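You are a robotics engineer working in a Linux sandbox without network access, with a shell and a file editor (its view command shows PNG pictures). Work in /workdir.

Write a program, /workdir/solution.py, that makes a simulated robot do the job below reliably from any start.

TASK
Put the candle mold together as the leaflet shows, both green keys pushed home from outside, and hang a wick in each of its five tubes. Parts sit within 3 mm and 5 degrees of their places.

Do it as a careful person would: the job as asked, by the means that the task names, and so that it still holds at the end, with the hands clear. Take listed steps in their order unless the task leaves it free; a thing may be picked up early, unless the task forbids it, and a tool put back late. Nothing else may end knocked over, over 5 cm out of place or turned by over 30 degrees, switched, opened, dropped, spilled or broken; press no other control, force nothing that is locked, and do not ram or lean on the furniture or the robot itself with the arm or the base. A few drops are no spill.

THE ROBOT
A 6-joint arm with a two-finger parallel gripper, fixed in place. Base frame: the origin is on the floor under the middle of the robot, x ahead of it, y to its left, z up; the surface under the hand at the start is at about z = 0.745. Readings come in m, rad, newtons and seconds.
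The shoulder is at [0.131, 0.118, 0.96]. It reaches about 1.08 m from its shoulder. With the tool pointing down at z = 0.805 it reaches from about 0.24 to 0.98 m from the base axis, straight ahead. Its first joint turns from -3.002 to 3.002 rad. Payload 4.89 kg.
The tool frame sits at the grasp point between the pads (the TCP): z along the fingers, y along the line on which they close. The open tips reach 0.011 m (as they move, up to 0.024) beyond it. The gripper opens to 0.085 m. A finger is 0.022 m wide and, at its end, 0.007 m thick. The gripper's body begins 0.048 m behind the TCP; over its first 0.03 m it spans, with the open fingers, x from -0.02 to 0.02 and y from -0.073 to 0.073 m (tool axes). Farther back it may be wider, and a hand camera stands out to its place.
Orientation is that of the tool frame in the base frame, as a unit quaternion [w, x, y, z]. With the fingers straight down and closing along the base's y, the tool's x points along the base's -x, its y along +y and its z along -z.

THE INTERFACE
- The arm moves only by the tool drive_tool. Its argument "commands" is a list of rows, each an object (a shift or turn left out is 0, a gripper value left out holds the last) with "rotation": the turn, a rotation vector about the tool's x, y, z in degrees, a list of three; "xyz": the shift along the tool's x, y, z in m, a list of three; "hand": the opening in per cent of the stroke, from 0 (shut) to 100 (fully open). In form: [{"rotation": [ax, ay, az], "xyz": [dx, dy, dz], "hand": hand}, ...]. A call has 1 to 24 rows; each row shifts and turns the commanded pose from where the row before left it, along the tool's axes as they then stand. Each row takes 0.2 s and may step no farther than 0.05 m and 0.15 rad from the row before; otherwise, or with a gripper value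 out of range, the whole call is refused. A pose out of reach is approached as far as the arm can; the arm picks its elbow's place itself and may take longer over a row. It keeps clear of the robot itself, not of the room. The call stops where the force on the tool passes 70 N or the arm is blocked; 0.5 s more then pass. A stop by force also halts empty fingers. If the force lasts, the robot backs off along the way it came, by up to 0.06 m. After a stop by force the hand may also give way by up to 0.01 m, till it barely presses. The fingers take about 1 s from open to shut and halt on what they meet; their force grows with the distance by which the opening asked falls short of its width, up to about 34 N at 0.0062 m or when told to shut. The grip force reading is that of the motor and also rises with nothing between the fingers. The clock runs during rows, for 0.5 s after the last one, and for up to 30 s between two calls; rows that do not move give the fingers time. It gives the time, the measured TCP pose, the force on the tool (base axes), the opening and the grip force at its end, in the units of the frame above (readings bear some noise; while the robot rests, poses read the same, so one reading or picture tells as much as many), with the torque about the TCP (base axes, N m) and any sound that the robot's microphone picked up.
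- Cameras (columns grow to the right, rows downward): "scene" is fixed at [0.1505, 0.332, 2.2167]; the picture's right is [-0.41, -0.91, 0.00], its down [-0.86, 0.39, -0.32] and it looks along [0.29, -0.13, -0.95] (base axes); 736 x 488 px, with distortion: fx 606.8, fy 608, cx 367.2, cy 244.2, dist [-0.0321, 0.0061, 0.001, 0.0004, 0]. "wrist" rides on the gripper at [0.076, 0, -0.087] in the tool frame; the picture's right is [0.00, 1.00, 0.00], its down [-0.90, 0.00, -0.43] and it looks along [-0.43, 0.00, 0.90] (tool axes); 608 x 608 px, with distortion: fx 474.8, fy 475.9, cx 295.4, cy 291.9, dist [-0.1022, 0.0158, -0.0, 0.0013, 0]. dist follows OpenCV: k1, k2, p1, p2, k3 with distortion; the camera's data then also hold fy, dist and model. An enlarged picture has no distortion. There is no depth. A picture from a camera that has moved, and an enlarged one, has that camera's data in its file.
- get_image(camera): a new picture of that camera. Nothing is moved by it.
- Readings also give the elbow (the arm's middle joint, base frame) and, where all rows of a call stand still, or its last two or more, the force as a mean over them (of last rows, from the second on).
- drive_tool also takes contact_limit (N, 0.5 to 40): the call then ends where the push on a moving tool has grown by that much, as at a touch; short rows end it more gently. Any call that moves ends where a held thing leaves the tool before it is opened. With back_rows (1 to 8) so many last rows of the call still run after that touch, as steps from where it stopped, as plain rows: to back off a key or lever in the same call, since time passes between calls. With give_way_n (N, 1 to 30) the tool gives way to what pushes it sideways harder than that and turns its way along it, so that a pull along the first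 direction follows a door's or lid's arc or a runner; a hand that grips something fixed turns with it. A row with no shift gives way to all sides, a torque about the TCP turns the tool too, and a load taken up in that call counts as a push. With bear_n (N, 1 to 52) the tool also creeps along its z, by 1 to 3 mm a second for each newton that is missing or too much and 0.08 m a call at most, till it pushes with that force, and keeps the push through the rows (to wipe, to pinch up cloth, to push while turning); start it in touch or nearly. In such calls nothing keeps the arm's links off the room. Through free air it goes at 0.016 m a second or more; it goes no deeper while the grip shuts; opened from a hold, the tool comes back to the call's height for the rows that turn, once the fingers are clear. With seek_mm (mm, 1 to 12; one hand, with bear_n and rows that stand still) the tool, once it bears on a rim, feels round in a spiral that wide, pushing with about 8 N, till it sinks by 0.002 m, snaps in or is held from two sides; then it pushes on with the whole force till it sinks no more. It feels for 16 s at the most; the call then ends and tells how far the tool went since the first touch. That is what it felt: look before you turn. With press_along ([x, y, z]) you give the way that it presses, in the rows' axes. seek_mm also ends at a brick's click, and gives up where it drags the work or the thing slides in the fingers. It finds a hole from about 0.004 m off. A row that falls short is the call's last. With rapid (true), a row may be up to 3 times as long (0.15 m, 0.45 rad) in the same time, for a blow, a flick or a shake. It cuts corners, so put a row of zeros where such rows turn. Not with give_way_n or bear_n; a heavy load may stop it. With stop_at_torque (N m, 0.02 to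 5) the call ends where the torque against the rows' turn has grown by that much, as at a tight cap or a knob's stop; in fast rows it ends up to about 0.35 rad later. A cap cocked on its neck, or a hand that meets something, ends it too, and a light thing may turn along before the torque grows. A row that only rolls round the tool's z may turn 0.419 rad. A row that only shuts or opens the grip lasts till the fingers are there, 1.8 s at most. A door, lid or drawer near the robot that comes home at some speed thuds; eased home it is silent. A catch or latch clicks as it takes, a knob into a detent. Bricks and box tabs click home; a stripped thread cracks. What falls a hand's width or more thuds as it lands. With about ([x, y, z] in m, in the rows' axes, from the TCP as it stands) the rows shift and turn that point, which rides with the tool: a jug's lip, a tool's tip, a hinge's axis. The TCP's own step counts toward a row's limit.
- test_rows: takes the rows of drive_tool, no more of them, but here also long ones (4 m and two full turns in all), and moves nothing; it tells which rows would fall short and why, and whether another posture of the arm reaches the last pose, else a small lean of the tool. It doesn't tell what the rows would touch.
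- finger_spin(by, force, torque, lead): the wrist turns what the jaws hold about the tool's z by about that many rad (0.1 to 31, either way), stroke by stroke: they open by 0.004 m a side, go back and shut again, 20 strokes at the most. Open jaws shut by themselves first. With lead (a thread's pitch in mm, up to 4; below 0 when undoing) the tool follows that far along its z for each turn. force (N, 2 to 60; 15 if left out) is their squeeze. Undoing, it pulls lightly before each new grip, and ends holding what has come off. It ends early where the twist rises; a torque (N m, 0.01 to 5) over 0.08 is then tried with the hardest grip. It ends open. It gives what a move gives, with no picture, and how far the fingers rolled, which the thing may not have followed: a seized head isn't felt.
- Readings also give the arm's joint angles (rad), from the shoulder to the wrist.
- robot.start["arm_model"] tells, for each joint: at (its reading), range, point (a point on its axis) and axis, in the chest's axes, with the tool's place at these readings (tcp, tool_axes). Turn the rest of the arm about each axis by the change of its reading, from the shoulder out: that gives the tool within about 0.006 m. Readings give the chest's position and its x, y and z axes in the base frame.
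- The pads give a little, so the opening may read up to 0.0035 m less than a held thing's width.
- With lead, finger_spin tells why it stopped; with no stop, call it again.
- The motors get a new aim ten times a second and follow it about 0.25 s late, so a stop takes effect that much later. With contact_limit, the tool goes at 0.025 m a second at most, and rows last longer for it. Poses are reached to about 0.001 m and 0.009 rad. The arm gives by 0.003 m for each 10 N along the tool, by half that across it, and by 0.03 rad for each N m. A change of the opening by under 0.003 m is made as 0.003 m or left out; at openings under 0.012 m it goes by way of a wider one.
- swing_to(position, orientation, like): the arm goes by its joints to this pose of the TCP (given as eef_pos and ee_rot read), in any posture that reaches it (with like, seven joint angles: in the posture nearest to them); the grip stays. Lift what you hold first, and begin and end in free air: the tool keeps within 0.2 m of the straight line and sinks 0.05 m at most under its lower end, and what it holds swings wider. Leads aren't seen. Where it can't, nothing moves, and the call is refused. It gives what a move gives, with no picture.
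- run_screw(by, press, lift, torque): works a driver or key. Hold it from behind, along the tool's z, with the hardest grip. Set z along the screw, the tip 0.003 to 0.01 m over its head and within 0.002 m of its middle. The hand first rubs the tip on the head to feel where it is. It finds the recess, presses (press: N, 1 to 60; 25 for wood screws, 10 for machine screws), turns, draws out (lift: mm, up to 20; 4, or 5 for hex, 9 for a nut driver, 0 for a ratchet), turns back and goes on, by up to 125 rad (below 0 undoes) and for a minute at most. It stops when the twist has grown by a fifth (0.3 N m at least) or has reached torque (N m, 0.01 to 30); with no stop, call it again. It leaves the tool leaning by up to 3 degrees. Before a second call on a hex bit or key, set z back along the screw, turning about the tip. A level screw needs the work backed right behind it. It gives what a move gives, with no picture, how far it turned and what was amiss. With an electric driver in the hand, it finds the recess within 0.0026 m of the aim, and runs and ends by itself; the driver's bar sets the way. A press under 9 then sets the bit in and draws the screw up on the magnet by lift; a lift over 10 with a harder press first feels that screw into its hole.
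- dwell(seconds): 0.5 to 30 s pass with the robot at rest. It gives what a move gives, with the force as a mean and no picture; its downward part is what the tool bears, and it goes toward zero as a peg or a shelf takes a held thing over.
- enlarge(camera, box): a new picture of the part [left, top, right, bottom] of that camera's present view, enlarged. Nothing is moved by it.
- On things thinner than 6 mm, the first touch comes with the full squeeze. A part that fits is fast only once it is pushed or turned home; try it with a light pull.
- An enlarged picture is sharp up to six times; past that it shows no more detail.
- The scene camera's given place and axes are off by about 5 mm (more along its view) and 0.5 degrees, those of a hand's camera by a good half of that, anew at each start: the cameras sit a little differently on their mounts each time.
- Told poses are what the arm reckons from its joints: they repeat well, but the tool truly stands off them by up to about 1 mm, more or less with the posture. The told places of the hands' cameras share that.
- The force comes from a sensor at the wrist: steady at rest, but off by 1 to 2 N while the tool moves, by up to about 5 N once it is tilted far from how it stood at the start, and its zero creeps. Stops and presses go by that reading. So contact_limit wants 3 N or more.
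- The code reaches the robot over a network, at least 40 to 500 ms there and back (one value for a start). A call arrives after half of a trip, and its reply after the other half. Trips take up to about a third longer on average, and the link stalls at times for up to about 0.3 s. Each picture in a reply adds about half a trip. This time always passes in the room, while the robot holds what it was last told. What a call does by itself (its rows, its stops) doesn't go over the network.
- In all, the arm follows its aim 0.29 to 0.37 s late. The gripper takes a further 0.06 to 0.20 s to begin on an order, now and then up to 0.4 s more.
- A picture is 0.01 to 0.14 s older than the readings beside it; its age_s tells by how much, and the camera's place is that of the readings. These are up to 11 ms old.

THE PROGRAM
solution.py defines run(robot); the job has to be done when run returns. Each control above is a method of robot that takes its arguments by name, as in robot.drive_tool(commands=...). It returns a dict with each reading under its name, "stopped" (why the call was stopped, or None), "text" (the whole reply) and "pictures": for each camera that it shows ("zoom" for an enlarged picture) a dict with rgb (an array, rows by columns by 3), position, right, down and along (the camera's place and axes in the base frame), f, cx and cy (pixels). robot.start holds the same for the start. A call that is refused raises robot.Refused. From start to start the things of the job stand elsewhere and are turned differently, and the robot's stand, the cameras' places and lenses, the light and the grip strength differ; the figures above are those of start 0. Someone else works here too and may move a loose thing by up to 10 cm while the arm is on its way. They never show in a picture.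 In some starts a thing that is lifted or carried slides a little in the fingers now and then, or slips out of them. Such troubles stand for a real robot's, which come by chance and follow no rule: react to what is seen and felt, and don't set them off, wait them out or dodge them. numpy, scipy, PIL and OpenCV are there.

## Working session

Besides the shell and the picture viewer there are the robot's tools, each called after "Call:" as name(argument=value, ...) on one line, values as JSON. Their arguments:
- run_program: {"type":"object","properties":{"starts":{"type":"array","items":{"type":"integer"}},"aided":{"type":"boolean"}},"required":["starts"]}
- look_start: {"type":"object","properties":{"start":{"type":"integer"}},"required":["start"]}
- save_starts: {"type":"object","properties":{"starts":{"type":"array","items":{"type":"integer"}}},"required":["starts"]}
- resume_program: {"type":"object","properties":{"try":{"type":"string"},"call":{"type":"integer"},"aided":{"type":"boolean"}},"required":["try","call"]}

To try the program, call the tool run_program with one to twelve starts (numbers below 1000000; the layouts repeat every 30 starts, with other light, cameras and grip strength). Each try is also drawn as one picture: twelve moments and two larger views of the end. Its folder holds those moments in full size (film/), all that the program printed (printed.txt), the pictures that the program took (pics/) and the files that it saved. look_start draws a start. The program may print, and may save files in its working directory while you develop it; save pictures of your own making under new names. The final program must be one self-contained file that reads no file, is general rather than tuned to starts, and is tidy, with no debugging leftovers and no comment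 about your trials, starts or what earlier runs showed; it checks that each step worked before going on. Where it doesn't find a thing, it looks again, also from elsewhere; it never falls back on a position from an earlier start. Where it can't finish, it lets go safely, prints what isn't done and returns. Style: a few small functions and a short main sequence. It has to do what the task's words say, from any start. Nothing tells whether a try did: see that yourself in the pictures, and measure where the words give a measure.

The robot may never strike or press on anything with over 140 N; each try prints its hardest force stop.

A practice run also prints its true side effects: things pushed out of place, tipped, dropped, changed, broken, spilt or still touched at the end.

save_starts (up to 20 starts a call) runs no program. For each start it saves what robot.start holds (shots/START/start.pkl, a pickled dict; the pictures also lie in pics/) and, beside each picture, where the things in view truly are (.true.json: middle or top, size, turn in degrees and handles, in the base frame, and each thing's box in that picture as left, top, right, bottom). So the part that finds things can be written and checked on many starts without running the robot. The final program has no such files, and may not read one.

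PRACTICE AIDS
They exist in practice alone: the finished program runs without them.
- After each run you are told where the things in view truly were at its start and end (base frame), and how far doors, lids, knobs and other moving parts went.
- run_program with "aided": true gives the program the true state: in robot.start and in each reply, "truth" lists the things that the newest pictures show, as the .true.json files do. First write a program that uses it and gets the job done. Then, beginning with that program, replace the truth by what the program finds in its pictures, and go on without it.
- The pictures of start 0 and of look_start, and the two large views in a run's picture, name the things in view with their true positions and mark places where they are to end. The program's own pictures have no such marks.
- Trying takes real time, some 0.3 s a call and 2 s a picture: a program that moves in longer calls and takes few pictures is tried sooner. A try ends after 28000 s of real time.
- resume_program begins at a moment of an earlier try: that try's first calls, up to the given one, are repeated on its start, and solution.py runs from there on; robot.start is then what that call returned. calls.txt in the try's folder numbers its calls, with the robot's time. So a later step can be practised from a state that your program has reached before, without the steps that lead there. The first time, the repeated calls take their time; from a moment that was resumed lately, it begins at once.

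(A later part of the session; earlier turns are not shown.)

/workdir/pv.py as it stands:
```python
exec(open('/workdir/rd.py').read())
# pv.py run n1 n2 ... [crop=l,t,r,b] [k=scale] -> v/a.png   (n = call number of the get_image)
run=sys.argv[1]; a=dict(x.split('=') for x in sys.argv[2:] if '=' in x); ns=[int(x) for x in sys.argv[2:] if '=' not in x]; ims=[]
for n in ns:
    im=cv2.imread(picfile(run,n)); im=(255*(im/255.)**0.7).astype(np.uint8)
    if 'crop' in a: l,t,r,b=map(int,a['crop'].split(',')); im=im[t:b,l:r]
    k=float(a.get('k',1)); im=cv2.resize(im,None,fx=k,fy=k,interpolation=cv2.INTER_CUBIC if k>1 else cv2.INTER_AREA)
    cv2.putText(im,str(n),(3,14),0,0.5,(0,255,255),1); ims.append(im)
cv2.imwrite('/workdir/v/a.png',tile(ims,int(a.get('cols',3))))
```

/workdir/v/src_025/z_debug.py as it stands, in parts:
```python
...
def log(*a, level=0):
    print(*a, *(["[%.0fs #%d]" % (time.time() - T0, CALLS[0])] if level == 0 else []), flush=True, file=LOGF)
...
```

```bash
cd /workdir; awk '/plan wick \[261/{p=1} p' runs/025_start72/log.txt | grep -vE "tactic" | cut -c1-150; grep -n "found wick" runs/025_start72/log.txt | head -5; grep -E "plan key|gripped .* of (14|12|8|20)|TROUBLE|found key|push " runs/025_start72/log.txt | cut -c1-150 | head -40
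```

```text
plan wick [261, 305, 748] tilt 90 slot None cost 1.96 tip [0.  3.  2.8] slant 60 way 1 [2535s #734]
    grip 42.0 -> 42.0 F [ 0.5 -0.2 -4. ] 
    drive 22  off [ 0.7 -0.1  2.3] 0.26 F [2.9 0.5 1.2] 
    look #737
  track wick [-0.5 -0.5  0. ] 0.2 deg, score 1.42
    drive 10  off [1.2 0.8 2.9] 0.33 F [2.2 0.3 1.6] 
    look #739
  track wick [-0.8  0.2  0. ] 0.0 deg, score 1.38
    drive 9 {'contact_limit': 6} off [ 0.5 -0.2  0.2] 0.31 F [2.6 0.1 1.9] 
    grip 22.5 -> 30.0 F [2.5 0.2 1.9] 
  gripped 30.0 of 30.0, off 0.4 0.4
    drive 20  off [ 0.  -0.6  0.7] 0.31 F [ 2.1 -0.1  0.9] 
    look #743
  held wick [ 0.5 -0.8  0.6] [-0.   1.2 -0. ] score 1.35
    drive 19  off [ 0.3 -0.3  0.6] 0.15 F [ 0.6  0.2 -3.3] 
    look #745
  held wick [-4.5 -1.   4.6] [ 0.  -0.5  0. ] score 1.20
  anchor base [0. 0. 0.] 0.00 deg 0 0.00
  anchor base [0. 0. 0.] 0.00 deg 0 0.00
    drive 5  off [ 0.4 -0.3  0.4] 0.19 F [ 0.2  0.1 -3.3] 
    look #747
  held wick [ 0.8 -1.1 -1.4] [-0.   2.1  0. ] score 1.06
  anchor base [0. 0. 0.] 0.00 deg 0 0.00
  anchor base [0. 0. 0.] 0.00 deg 0 0.00
    drive 3  off [ 0.5  0.2 -0.2] 0.04 F [ 0.3 -0.1 -3.4] 
    drive 22 {'contact_limit': 6} off [-0.6  0.6 -0.8] 0.18 F [ 0.5  0.  -3.3] 
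    drive 10 {'contact_limit': 6} off [-1.   0.5  6.3] 0.24 F [ 0.3  0.  -2.4] stopped in row 8: the force on the tool changed by as much as was aske
  home: short by 1.3 F [ 0.3  0.  -2.4] stopped
    grip 38.0 -> 37.9 F [ 0.4  0.  -3.5] 
    drive 8  off [ 0.7 -0.1 -0.4] 0.16 F [ 0.3  0.6 -4.1] 
    look #753
  track wick [5.4 0.8 0. ] 1.6 deg, score 0.99
  centre: mouth [0. 0.] miss [-5.4 -0.8]
    drive 10 {'contact_limit': 6} off [0.1 0.1 0.7] 0.15 F [ 0.9  0.1 -3.5] 
    grip 22.5 -> 30.0 F [ 1.   0.4 -3.4] 
    drive 6  off [ 0.9 -0.6  0.1] 0.00 F [ 1.   0.2 -3.4] 
    drive 4 {'contact_limit': 4} off [0.4 0.1 0.4] 0.11 F [ 1.1  0.3 -2.4] 
    grip 38.0 -> 37.9 F [ 0.3  0.1 -3.2] 
    drive 8  off [-0.  -0.3 -0.5] 0.09 F [ 0.2 -0.1 -4. ] 
    look #760
  track wick [-0.6 -0.7  0. ] 0.8 deg, score 0.96
  centre: mouth [0. 0.] miss [0.6 0.7]
  set down wick [542, -133, 829] tilt 0 slot None [ 72.6   0.7 102. ] 0.8 deg [2626s #760]
    drive 5  off [ 0.5 -0.6 -0.2] 0.07 F [ 0.6  0.2 -4. ] 
    drive 21  off [ 0.3 -0.2  0.5] 0.20 F [-0.8 -0.5  0.2] 
    look #763
    drive 15  off [ 0.5 -0.4 -0.6] 0.27 F [0.3 0.3 0.7] 
    look #765
  anchor base [ 0.9 -0.6  0. ] 0.00 deg 133 0.93
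  anchor base [-0.4  0.9  0. ] 0.00 deg 91 0.87
  inspect plate 0 1.34 [0.  0.4]
  inspect key 0 1.23 [-1.1  1.6]
  inspect key 1 1.35 [-1.8 -0.5]
  inspect tube 0 1.11 [0.2 0.6]
  inspect tube 1 1.13 [0.3 0.6]
  inspect tube 2 1.23 [0.1 1.1]
  inspect tube 3 1.16 [0.1 0.1]
  inspect tube 4 0.98 [1.2 0.7]
  inspect wick 0 1.18 [2.1 0.2]
  inspect wick 1 1.18 [ 1.9 -0.4]
  inspect wick 2 1.22 [ 1.3 -0.6]
  inspect wick 3 1.27 [ 0.5 -1.1]
  inspect wick 4 0.69 [ 1.2 -0.3]
56:  found wick [722, -519, 820] tilt 0 slot None [184s #36]
57:  found wick [729, -568, 819] tilt 0 slot None [184s #36]
58:  found wick [702, -370, 820] tilt 0 slot None [184s #36]
59:  found wick [716, -469, 820] tilt 0 slot None [184s #36]
60:  found wick [709, -419, 820] tilt 0 slot None [184s #36]
  found key [473, 87, 754] tilt 0 slot None [146s #36]
  found key [511, -519, 751] tilt 90 slot None [166s #36]
TROUBLE the plate cannot be set down as it sits in the fingers [674s #196]
plan key [473, 87, 754] tilt 0 slot None cost 0.32 tip [-13.7   0.    3.5] slant 0 way 1 [812s #238]
  gripped 14.0 of 14.0, off 0.1 0.4
plan key [511, -519, 751] tilt 90 slot None cost 1.55 tip [ 4.8 -3.   3.3] slant 90 way 1 [957s #257]
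TROUBLE the fingers did not close on the key [988s #265]
  found key [510, -515, 751] tilt 90 slot None [1009s #274]
plan key [510, -515, 751] tilt 90 slot None cost 2.80 tip [4.8 6.5 7. ] slant 150 way 1 [1043s #274]
TROUBLE the fingers did not close on the key [1077s #284]
  found key [515, -510, 751] tilt 90 slot None [1099s #294]
plan key [515, -510, 751] tilt 90 slot None cost 1.11 tip [-13.7  -4.5  10. ] slant 90 way 1 [1147s #294]
  gripped 12.5 of 20.0, off 0.6 -0.6
TROUBLE the fingers did not close on the key [1175s #302]
  found key [523, -509, 751] tilt 90 slot None [1192s #311]
plan key [523, -509, 751] tilt 90 slot None cost 1.45 tip [ 4.8 -4.5  0.3] slant 90 way 1 [1237s #311]
TROUBLE the fingers did not close on the key [1266s #319]
  found key [522, -506, 751] tilt 90 slot None [1286s #328]
plan key [522, -506, 751] tilt 90 slot None cost 1.45 tip [ 4.8 -1.5 -1.7] slant 90 way 1 [1325s #328]
TROUBLE the fingers did not close on the key [1358s #336]
  found key [525, -499, 751] tilt 90 slot None [1380s #345]
plan key [525, -499, 751] tilt 90 slot None cost 1.45 tip [ 4.8 -4.5  0.3] slant 90 way 1 [1416s #345]
plan key [420, -610, 751] tilt 90 slot None cost 1.39 tip [-6.2  3.5 11. ] slant 45 way 1 [1498s #364]
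  gripped 13.2 of 12.4, off -0.1 -0.5
plan key [400, 216, 754] tilt 0 slot None cost 0.29 tip [-13.7   0.    3.5] slant 0 way 1 [1562s #384]
  gripped 14.0 of 14.0, off -0.0 0.7
TROUBLE a wick is not where it was [1967s #531]
TROUBLE the wick cannot be set down as it sits in the fingers [2053s #568]
TROUBLE the wick cannot be set down as it sits in the fingers [2124s #597]
TROUBLE a wick is not where it was [2174s #617]
TROUBLE a wick is not where it was [2195s #628]
```

```bash
cd /workdir; awk '/plan key \[511/{p=1} /plan key \[420/{p=0} p' runs/025_start72/log.txt | grep -vE "tactic|^    drive [0-9]+  off" | cut -c1-170 | head -90; python3 pv.py 025_start72 260 262 278 280 297 299 cols=3
```

```text
plan key [511, -519, 751] tilt 90 slot None cost 1.55 tip [ 4.8 -3.   3.3] slant 90 way 1 [957s #257]
    grip 52.4 -> 51.9 F [ 0.4 -0.1 -0.1] 
    look #260
  track key [-0.3 -0.4  0. ] 0.4 deg, score 1.24
    look #262
  track key [ 0.2 -0.   0. ] 0.5 deg, score 1.36
    drive 9 {'contact_limit': 6} off [-0.6  0.3 -0.4] 0.15 F [ 0.1 -0.1  0.8] 
    grip 26.9 -> 39.2 F [ 0.  -0.1  1.3] 
  gripped 39.2 of 34.4, off -0.5 -0.4
    grip 52.4 -> 52.8 F [ 0.2 -0.1  0.7] 
TROUBLE the fingers did not close on the key [988s #265]
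search [ 0.5 -0.5  0.8] {'key': 1} [992s #266]
    look #268
    look #270
    look #272
    look #274
  correct wick tray [0.2 0.1 0. ] 0.07 deg 0.66 -> 0.66
  found key [510, -515, 751] tilt 90 slot None [1009s #274]
plan key [510, -515, 751] tilt 90 slot None cost 2.80 tip [4.8 6.5 7. ] slant 150 way 1 [1043s #274]
    grip 46.4 -> 46.8 F [ 0.4 -0.5  0.1] 
    look #278
  track key [0.4 1.  0. ] 0.0 deg, score 1.15
    look #280
  track key [0.  0.4 0. ] 0.2 deg, score 1.37
    drive 9 {'contact_limit': 6} off [-0.6  0.5 -0.2] 0.36 F [-1.  -0.3 -3.9] 
    grip 26.9 -> 27.2 F [-0.5 -0.4 -3.7] stopped in row 2: the held thing left the tool; the commanded pose is now the measured one
    grip 26.9 -> 27.2 F [-0.7 -0.4 -3.8] 
  gripped 27.2 of 34.4, off 0.5 0.5
    grip 46.4 -> 46.1 F [-0.6 -0.5 -3.8] 
TROUBLE the fingers did not close on the key [1077s #284]
search [ 0.5 -0.5  0.8] {'key': 1} [1080s #285]
    look #288
    look #290
    look #292
    look #294
  correct wick tray [3.5 0.3 0. ] 0.08 deg 0.48 -> 0.65
  found key [515, -510, 751] tilt 90 slot None [1099s #294]
plan key [515, -510, 751] tilt 90 slot None cost 1.11 tip [-13.7  -4.5  10. ] slant 90 way 1 [1147s #294]
    grip 41.0 -> 41.2 F [ 0.  -0.3  0.5] 
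    look #297
  track key [0.3 0.2 0. ] 0.6 deg, score 1.13
    look #299
  track key [-0.1  0.8  0. ] 0.8 deg, score 1.35
    drive 9 {'contact_limit': 6} off [-0.6 -0.1 -0.6] 0.25 F [ 0.2 -0.1  0.8] 
    grip 12.5 -> 12.5 F [-2.3 -0.7  1.2] 
  gripped 12.5 of 20.0, off 0.6 -0.6
    grip 41.0 -> 41.6 F [0.3 0.2 0.4] 
TROUBLE the fingers did not close on the key [1175s #302]
search [ 0.5 -0.5  0.8] {'key': 1} [1178s #303]
    look #305
    look #307
    look #309
    look #311
  correct wick tray [6.8 1.6 0. ] 0.16 deg 0.40 -> 0.64
  found key [523, -509, 751] tilt 90 slot None [1192s #311]
plan key [523, -509, 751] tilt 90 slot None cost 1.45 tip [ 4.8 -4.5  0.3] slant 90 way 1 [1237s #311]
    grip 52.4 -> 52.4 F [ 0.4 -0.4  0.6] 
    look #314
  track key [ 0.1 -0.2  0. ] 0.2 deg, score 1.19
    look #316
  track key [-0.2 -0.5  0. ] 0.3 deg, score 1.39
    drive 9 {'contact_limit': 6} off [-0.2  0.2 -0.3] 0.21 F [ 0.4 -0.1  0.9] 
    grip 26.9 -> 39.2 F [0.2 0.2 1.4] 
  gripped 39.2 of 34.4, off -0.2 -0.3
    grip 52.4 -> 52.8 F [0.1 0.  0.8] 
TROUBLE the fingers did not close on the key [1266s #319]
search [ 0.5 -0.5  0.8] {'key': 1} [1269s #320]
    look #322
    look #324
    look #326
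    look #328
  correct wick tray [-0.1 -0.   0. ] 0.05 deg 0.64 -> 0.63
  found key [522, -506, 751] tilt 90 slot None [1286s #328]
plan key [522, -506, 751] tilt 90 slot None cost 1.45 tip [ 4.8 -1.5 -1.7] slant 90 way 1 [1325s #328]
    grip 52.4 -> 52.8 F [ 0.2 -0.3  0.5] 
    look #331
  track key [ 0.3 -0.5  0. ] 0.2 deg, score 1.25
    look #333
  track key [-0.2 -0.1  0. ] 0.7 deg, score 1.39
    drive 9 {'contact_limit': 6} off [-0.6  0.   0.3] 0.23 F [ 0.2 -0.2  0.6] 
    grip 26.9 -> 27.2 F [-1.5 -0.5  0.8] 
  gripped 27.2 of 34.4, off -0.5 0.3
    grip 52.4 -> 51.9 F [0.5 0.  0.4] 
TROUBLE the fingers did not close on the key [1358s #336]
search [ 0.5 -0.5  0.8] {'key': 1} [1362s #337]
    look #339
    look #341
    look #343
    look #345
  correct wick tray [3.9 0.5 0. ] 0.02 deg 0.51 -> 0.65
```

View /workdir/v/a.png

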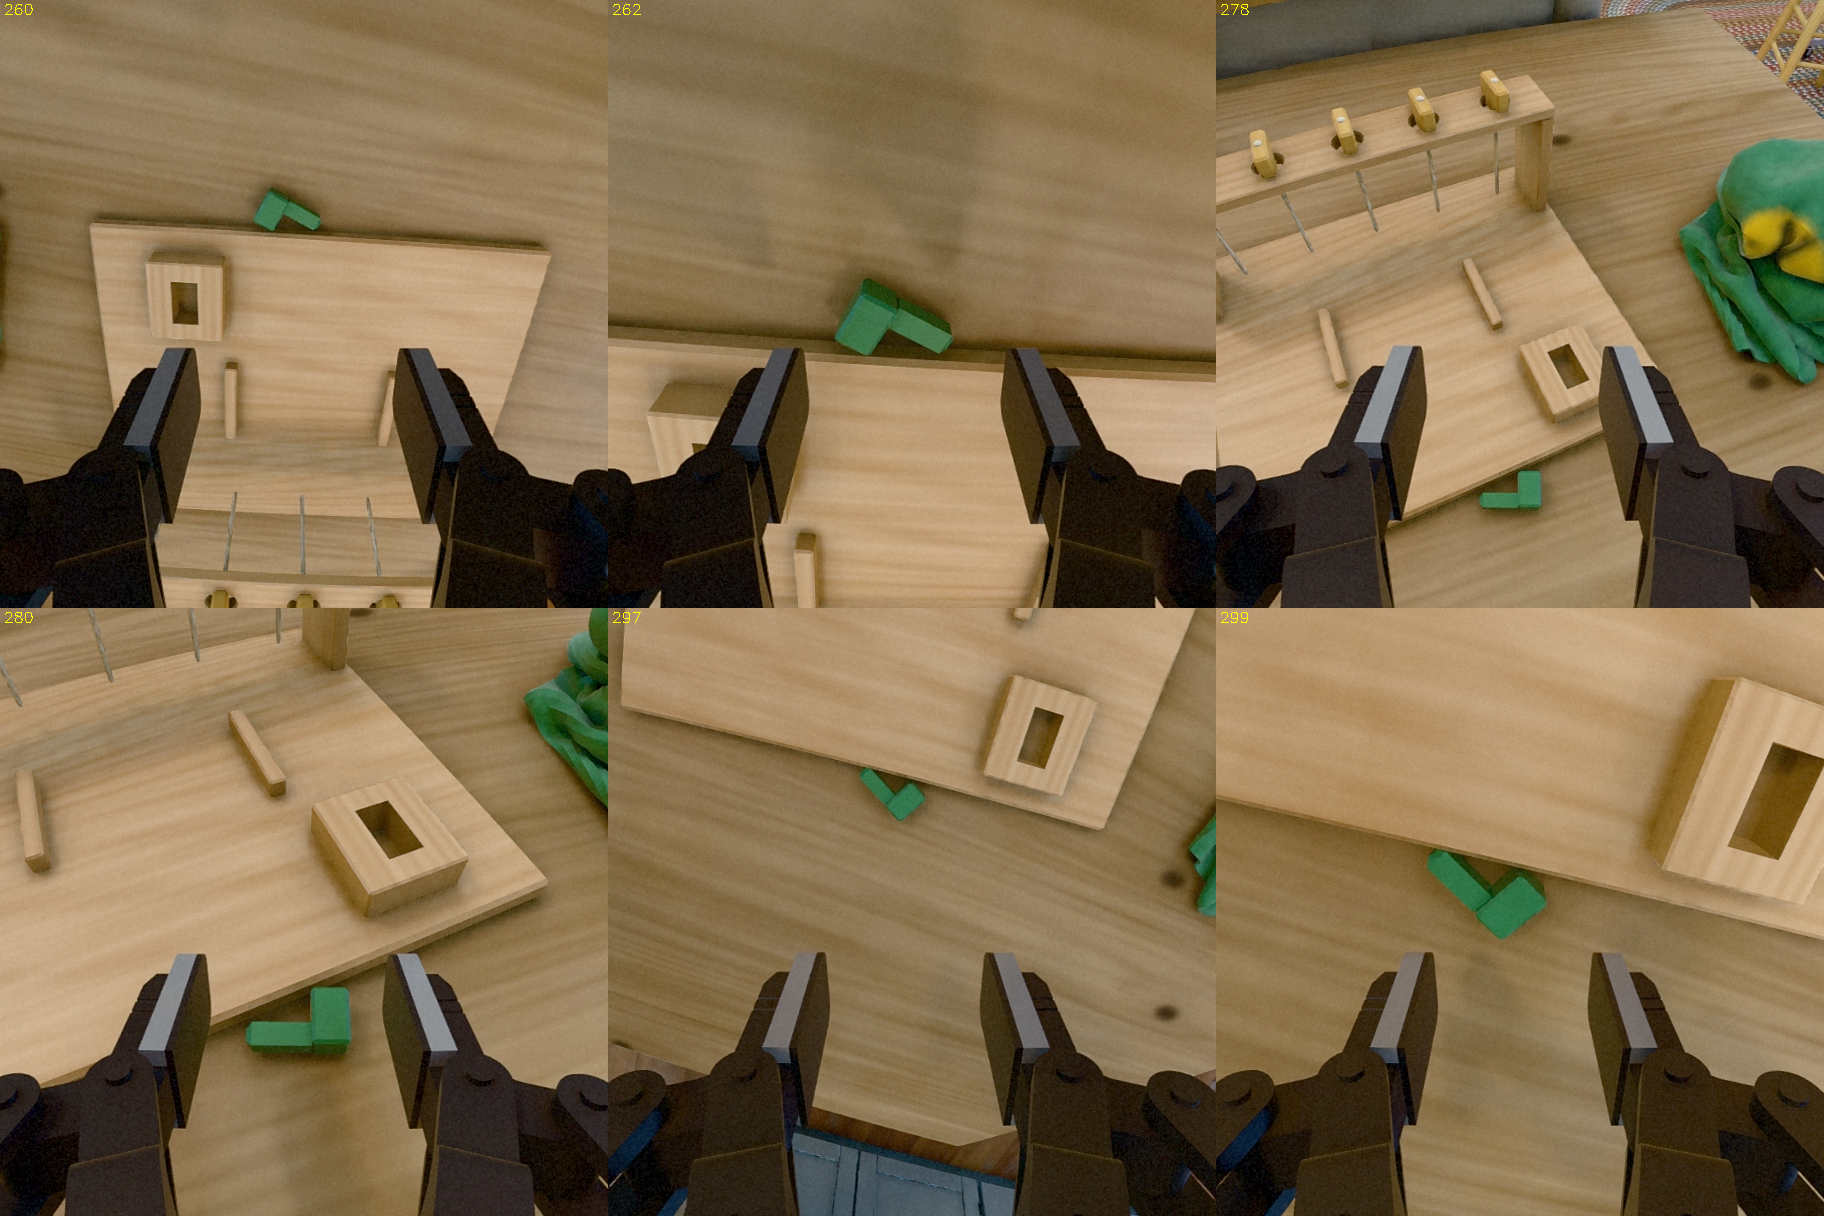

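```bash
cd /workdir; python3 - <<'E'
import re,glob,numpy as np
R={}
for f in sorted(glob.glob('runs/02[345]_start*/log.txt')):
    for l in open(f):
        m=re.match(r'\s+track (\w+) \[(.*?)\] ([\d.]+) deg, score ([\d.]+)',l)
        if m: R.setdefault(m[1],[]).append((np.linalg.norm(np.array(m[2].split(),float)),float(m[4]),int(f.split('start')[1][:2])))
for k,r in R.items():
    a=np.array(r); print(k,len(a),'shift',np.percentile(a[:,0],[50,90,99,100]).round(1),'score',np.percentile(a[:,1],[0,1,3,10,50]).round(2),'low:',[(int(s),round(c,2)) for d,c,s in r if c<0.95][:22])
E
grep -h "centre:" runs/025_start*/log.txt | awk '{print}' | python3 -c "
import sys,re,numpy as np
a=np.array([[float(x) for x in re.findall(r'-?\d+\.\d*',l)] for l in sys.stdin]); d=np.hypot(a[:,2],a[:,3]); print(len(a),(d>1.3).sum(),np.sort(d)[::-1][:24].round(1))"; grep -A8 -h "centre:" runs/025_start7[3-9]/log.txt | grep -E "centre|set down" | head -60 | cut -c1-110
```

```text
cup 581 shift [0.4 0.8 1.3 2.5] score [0.   1.09 1.19 1.3  1.37] low: [(51, 0.0), (56, 0.0), (64, 0.19), (71, 0.0), (77, 0.0)]
post 243 shift [0.4 0.8 1.4 1.7] score [0.89 1.11 1.15 1.23 1.35] low: [(64, 0.89)]
plate 118 shift [0.4 0.9 1.3 2.8] score [0.96 1.02 1.12 1.2  1.33] low: []
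key 325 shift [0.4 1.5 2.9 4.4] score [0.12 1.09 1.19 1.3  1.39] low: [(62, 0.51), (70, 0.12), (82, 0.19)]
tube 581 shift [0.4 1.3 1.9 3.7] score [0.19 0.92 1.1  1.16 1.26] low: [(49, 0.79), (49, 0.7), (56, 0.19), (56, 0.79), (56, 0.76), (56, 0.93), (78, 0.86)]
wick 556 shift [0.5 1.1 2.3 5.5] score [0.56 0.87 0.99 1.13 1.25] low: [(48, 0.91), (48, 0.91), (70, 0.93), (70, 0.93), (72, 0.6), (72, 0.75), (72, 0.72), (72, 0.89), (72, 0.56), (72, 0.58), (73, 0.84)]
67 7 [5.5 1.6 1.6 1.6 1.5 1.5 1.4 1.3 1.3 1.3 1.2 1.2 1.2 1.1 1.1 1.1 1.1 1.
 1.  1.  1.  0.9 0.9 0.9]
  centre: mouth [-0.3 -1.2] miss [ 0.3 -0.6]
  set down wick [578, -181, 830] tilt 0 slot None [-72.4   0.  102. ] 0.2 deg [1694s #448]
  centre: mouth [ 1.1 -0.6] miss [-0.2  0.1]
  set down wick [615, -183, 830] tilt 0 slot None [-35.3  -0.4 102. ] 0.1 deg [1750s #467]
  centre: mouth [ 0.5 -0.5] miss [ 0.1 -0.6]
  set down wick [651, -185, 830] tilt 0 slot None [  0.2   0.3 102. ] 0.0 deg [1805s #486]
  centre: mouth [ 0.8 -0.3] miss [-0.1 -0.4]
  set down wick [687, -188, 830] tilt 0 slot None [ 36.5   0.3 102. ] 0.1 deg [1860s #505]
  centre: mouth [ 0.5 -0.3] miss [0.1 0.3]
  set down wick [723, -191, 830] tilt 0 slot None [ 72.2  -0.4 102. ] 0.2 deg [1916s #524]
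  centre: mouth [ 0.4 -1.1] miss [-0.1 -1.1]
  set down wick [637, 103, 829] tilt 0 slot None [-71.5   0.3 102. ] 0.1 deg [1433s #451]
  centre: mouth [0.7 0.6] miss [ 0.2 -0.1]
  set down wick [669, 121, 829] tilt 0 slot None [-35.7   0.3 102. ] 0.0 deg [1483s #470]
  centre: mouth [0.9 0.2] miss [ 0.4 -0.3]
  set down wick [700, 140, 829] tilt 0 slot None [  0.2   0.3 102. ] 0.0 deg [1538s #489]
  centre: mouth [1.1 0.3] miss [ 0.2 -0.2]
  set down wick [731, 158, 829] tilt 0 slot None [ 36.5   0.1 102. ] 0.1 deg [1598s #508]
  centre: mouth [0.5 0.6] miss [-0.1  0.2]
  set down wick [763, 174, 829] tilt 0 slot None [ 72.3  -0.1 102. ] 0.4 deg [1655s #527]
  centre: mouth [ 0.7 -0. ] miss [ 0.3 -0.4]
  set down wick [690, 35, 831] tilt 0 slot None [-71.8  -0.4 102. ] 0.2 deg [1414s #479]
  centre: mouth [ 0.3 -0.8] miss [0.5 0.1]
  set down wick [658, 52, 831] tilt 0 slot None [-36.    0.6 102. ] 0.1 deg [1462s #498]
  centre: mouth [-0.9 -1. ] miss [-0.8 -1. ]
  set down wick [628, 71, 831] tilt 0 slot None [ -0.   -0.6 102. ] 0.1 deg [1516s #517]
  centre: mouth [ 0.  -0.4] miss [-0.1 -0.5]
  set down wick [597, 89, 831] tilt 0 slot None [ 36.   -0.3 102. ] 0.0 deg [1567s #536]
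  centre: mouth [-0.2  0.6] miss [ 0.  -0.9]
  set down wick [565, 107, 831] tilt 0 slot None [ 72.7  -1.  102. ] 0.0 deg [1626s #555]
  centre: mouth [-0.3 -0.9] miss [-0.4 -0.2]
  set down wick [668, 66, 830] tilt 0 slot None [-72.3   0.1 102. ] 0.2 deg [1310s #408]
  centre: mouth [ 0.2 -1.3] miss [ 0.2 -0.1]
  set down wick [635, 80, 830] tilt 0 slot None [-36.1   0.5 102. ] 0.1 deg [1355s #427]
  centre: mouth [-0.1 -0.8] miss [-0.4 -0. ]
  set down wick [603, 96, 830] tilt 0 slot None [ -0.4   0.2 102. ] 0.2 deg [1406s #446]
  centre: mouth [ 0.4 -0.7] miss [-0.1 -0.3]
  set down wick [570, 111, 830] tilt 0 slot None [ 35.7  -0.1 102. ] 0.2 deg [1462s #465]
  centre: mouth [ 1.  -0.1] miss [0.6 0.5]
  set down wick [538, 125, 830] tilt 0 slot None [ 71.9   0.5 102. ] 0.1 deg [1518s #484]
  centre: mouth [ 0.7 -0.6] miss [-0.7  0.9]
  set down wick [529, 58, 829] tilt 0 slot None [-71.8  -1.6 102. ] 0.2 deg [1473s #429]
  centre: mouth [0.4 0.5] miss [-0.1  0.9]
  set down wick [558, 78, 829] tilt 0 slot None [-36.1  -0.7 102. ] 0.0 deg [1532s #448]
  centre: mouth [-0.4 -0.2] miss [-0.5  1.5]
  centre: mouth [-0.2 -0.2] miss [-0.2 -0.5]
  set down wick [587, 100, 829] tilt 0 slot None [  0.3   0.3 102. ] 0.1 deg [1612s #474]
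  centre: mouth [0.3 0.6] miss [-0.3  0.5]
  set down wick [616, 121, 829] tilt 0 slot None [ 36.2  -0.4 102. ] 0.3 deg [1678s #493]
  centre: mouth [ 1.  -0.1] miss [-0.2 -0.1]
  set down wick [645, 143, 829] tilt 0 slot None [ 72.6  -0.3 102. ] 0.0 deg [1731s #512]
  centre: mouth [ 0.4 -0.1] miss [-1.4 -0.5]
  centre: mouth [0.2 0.1] miss [ 0.1 -0.5]
  set down wick [655, 137, 831] tilt 0 slot None [-72.5   0.1 102. ] 0.1 deg [1534s #453]
  centre: mouth [ 1.3 -0.4] miss [-1. -1.]
  centre: mouth [ 1.1 -0.5] miss [-0.6 -0.2]
  set down wick [663, 101, 831] tilt 0 slot None [-35.7   1.2 102. ] 0.0 deg [1604s #479]
  centre: mouth [0.6 0.2] miss [-1.5 -0.4]
  centre: mouth [0.3 0.1] miss [-0.6 -0.5]
  set down wick [670, 66, 831] tilt 0 slot None [ -0.4   0.9 102. ] 0.2 deg [1685s #505]
```

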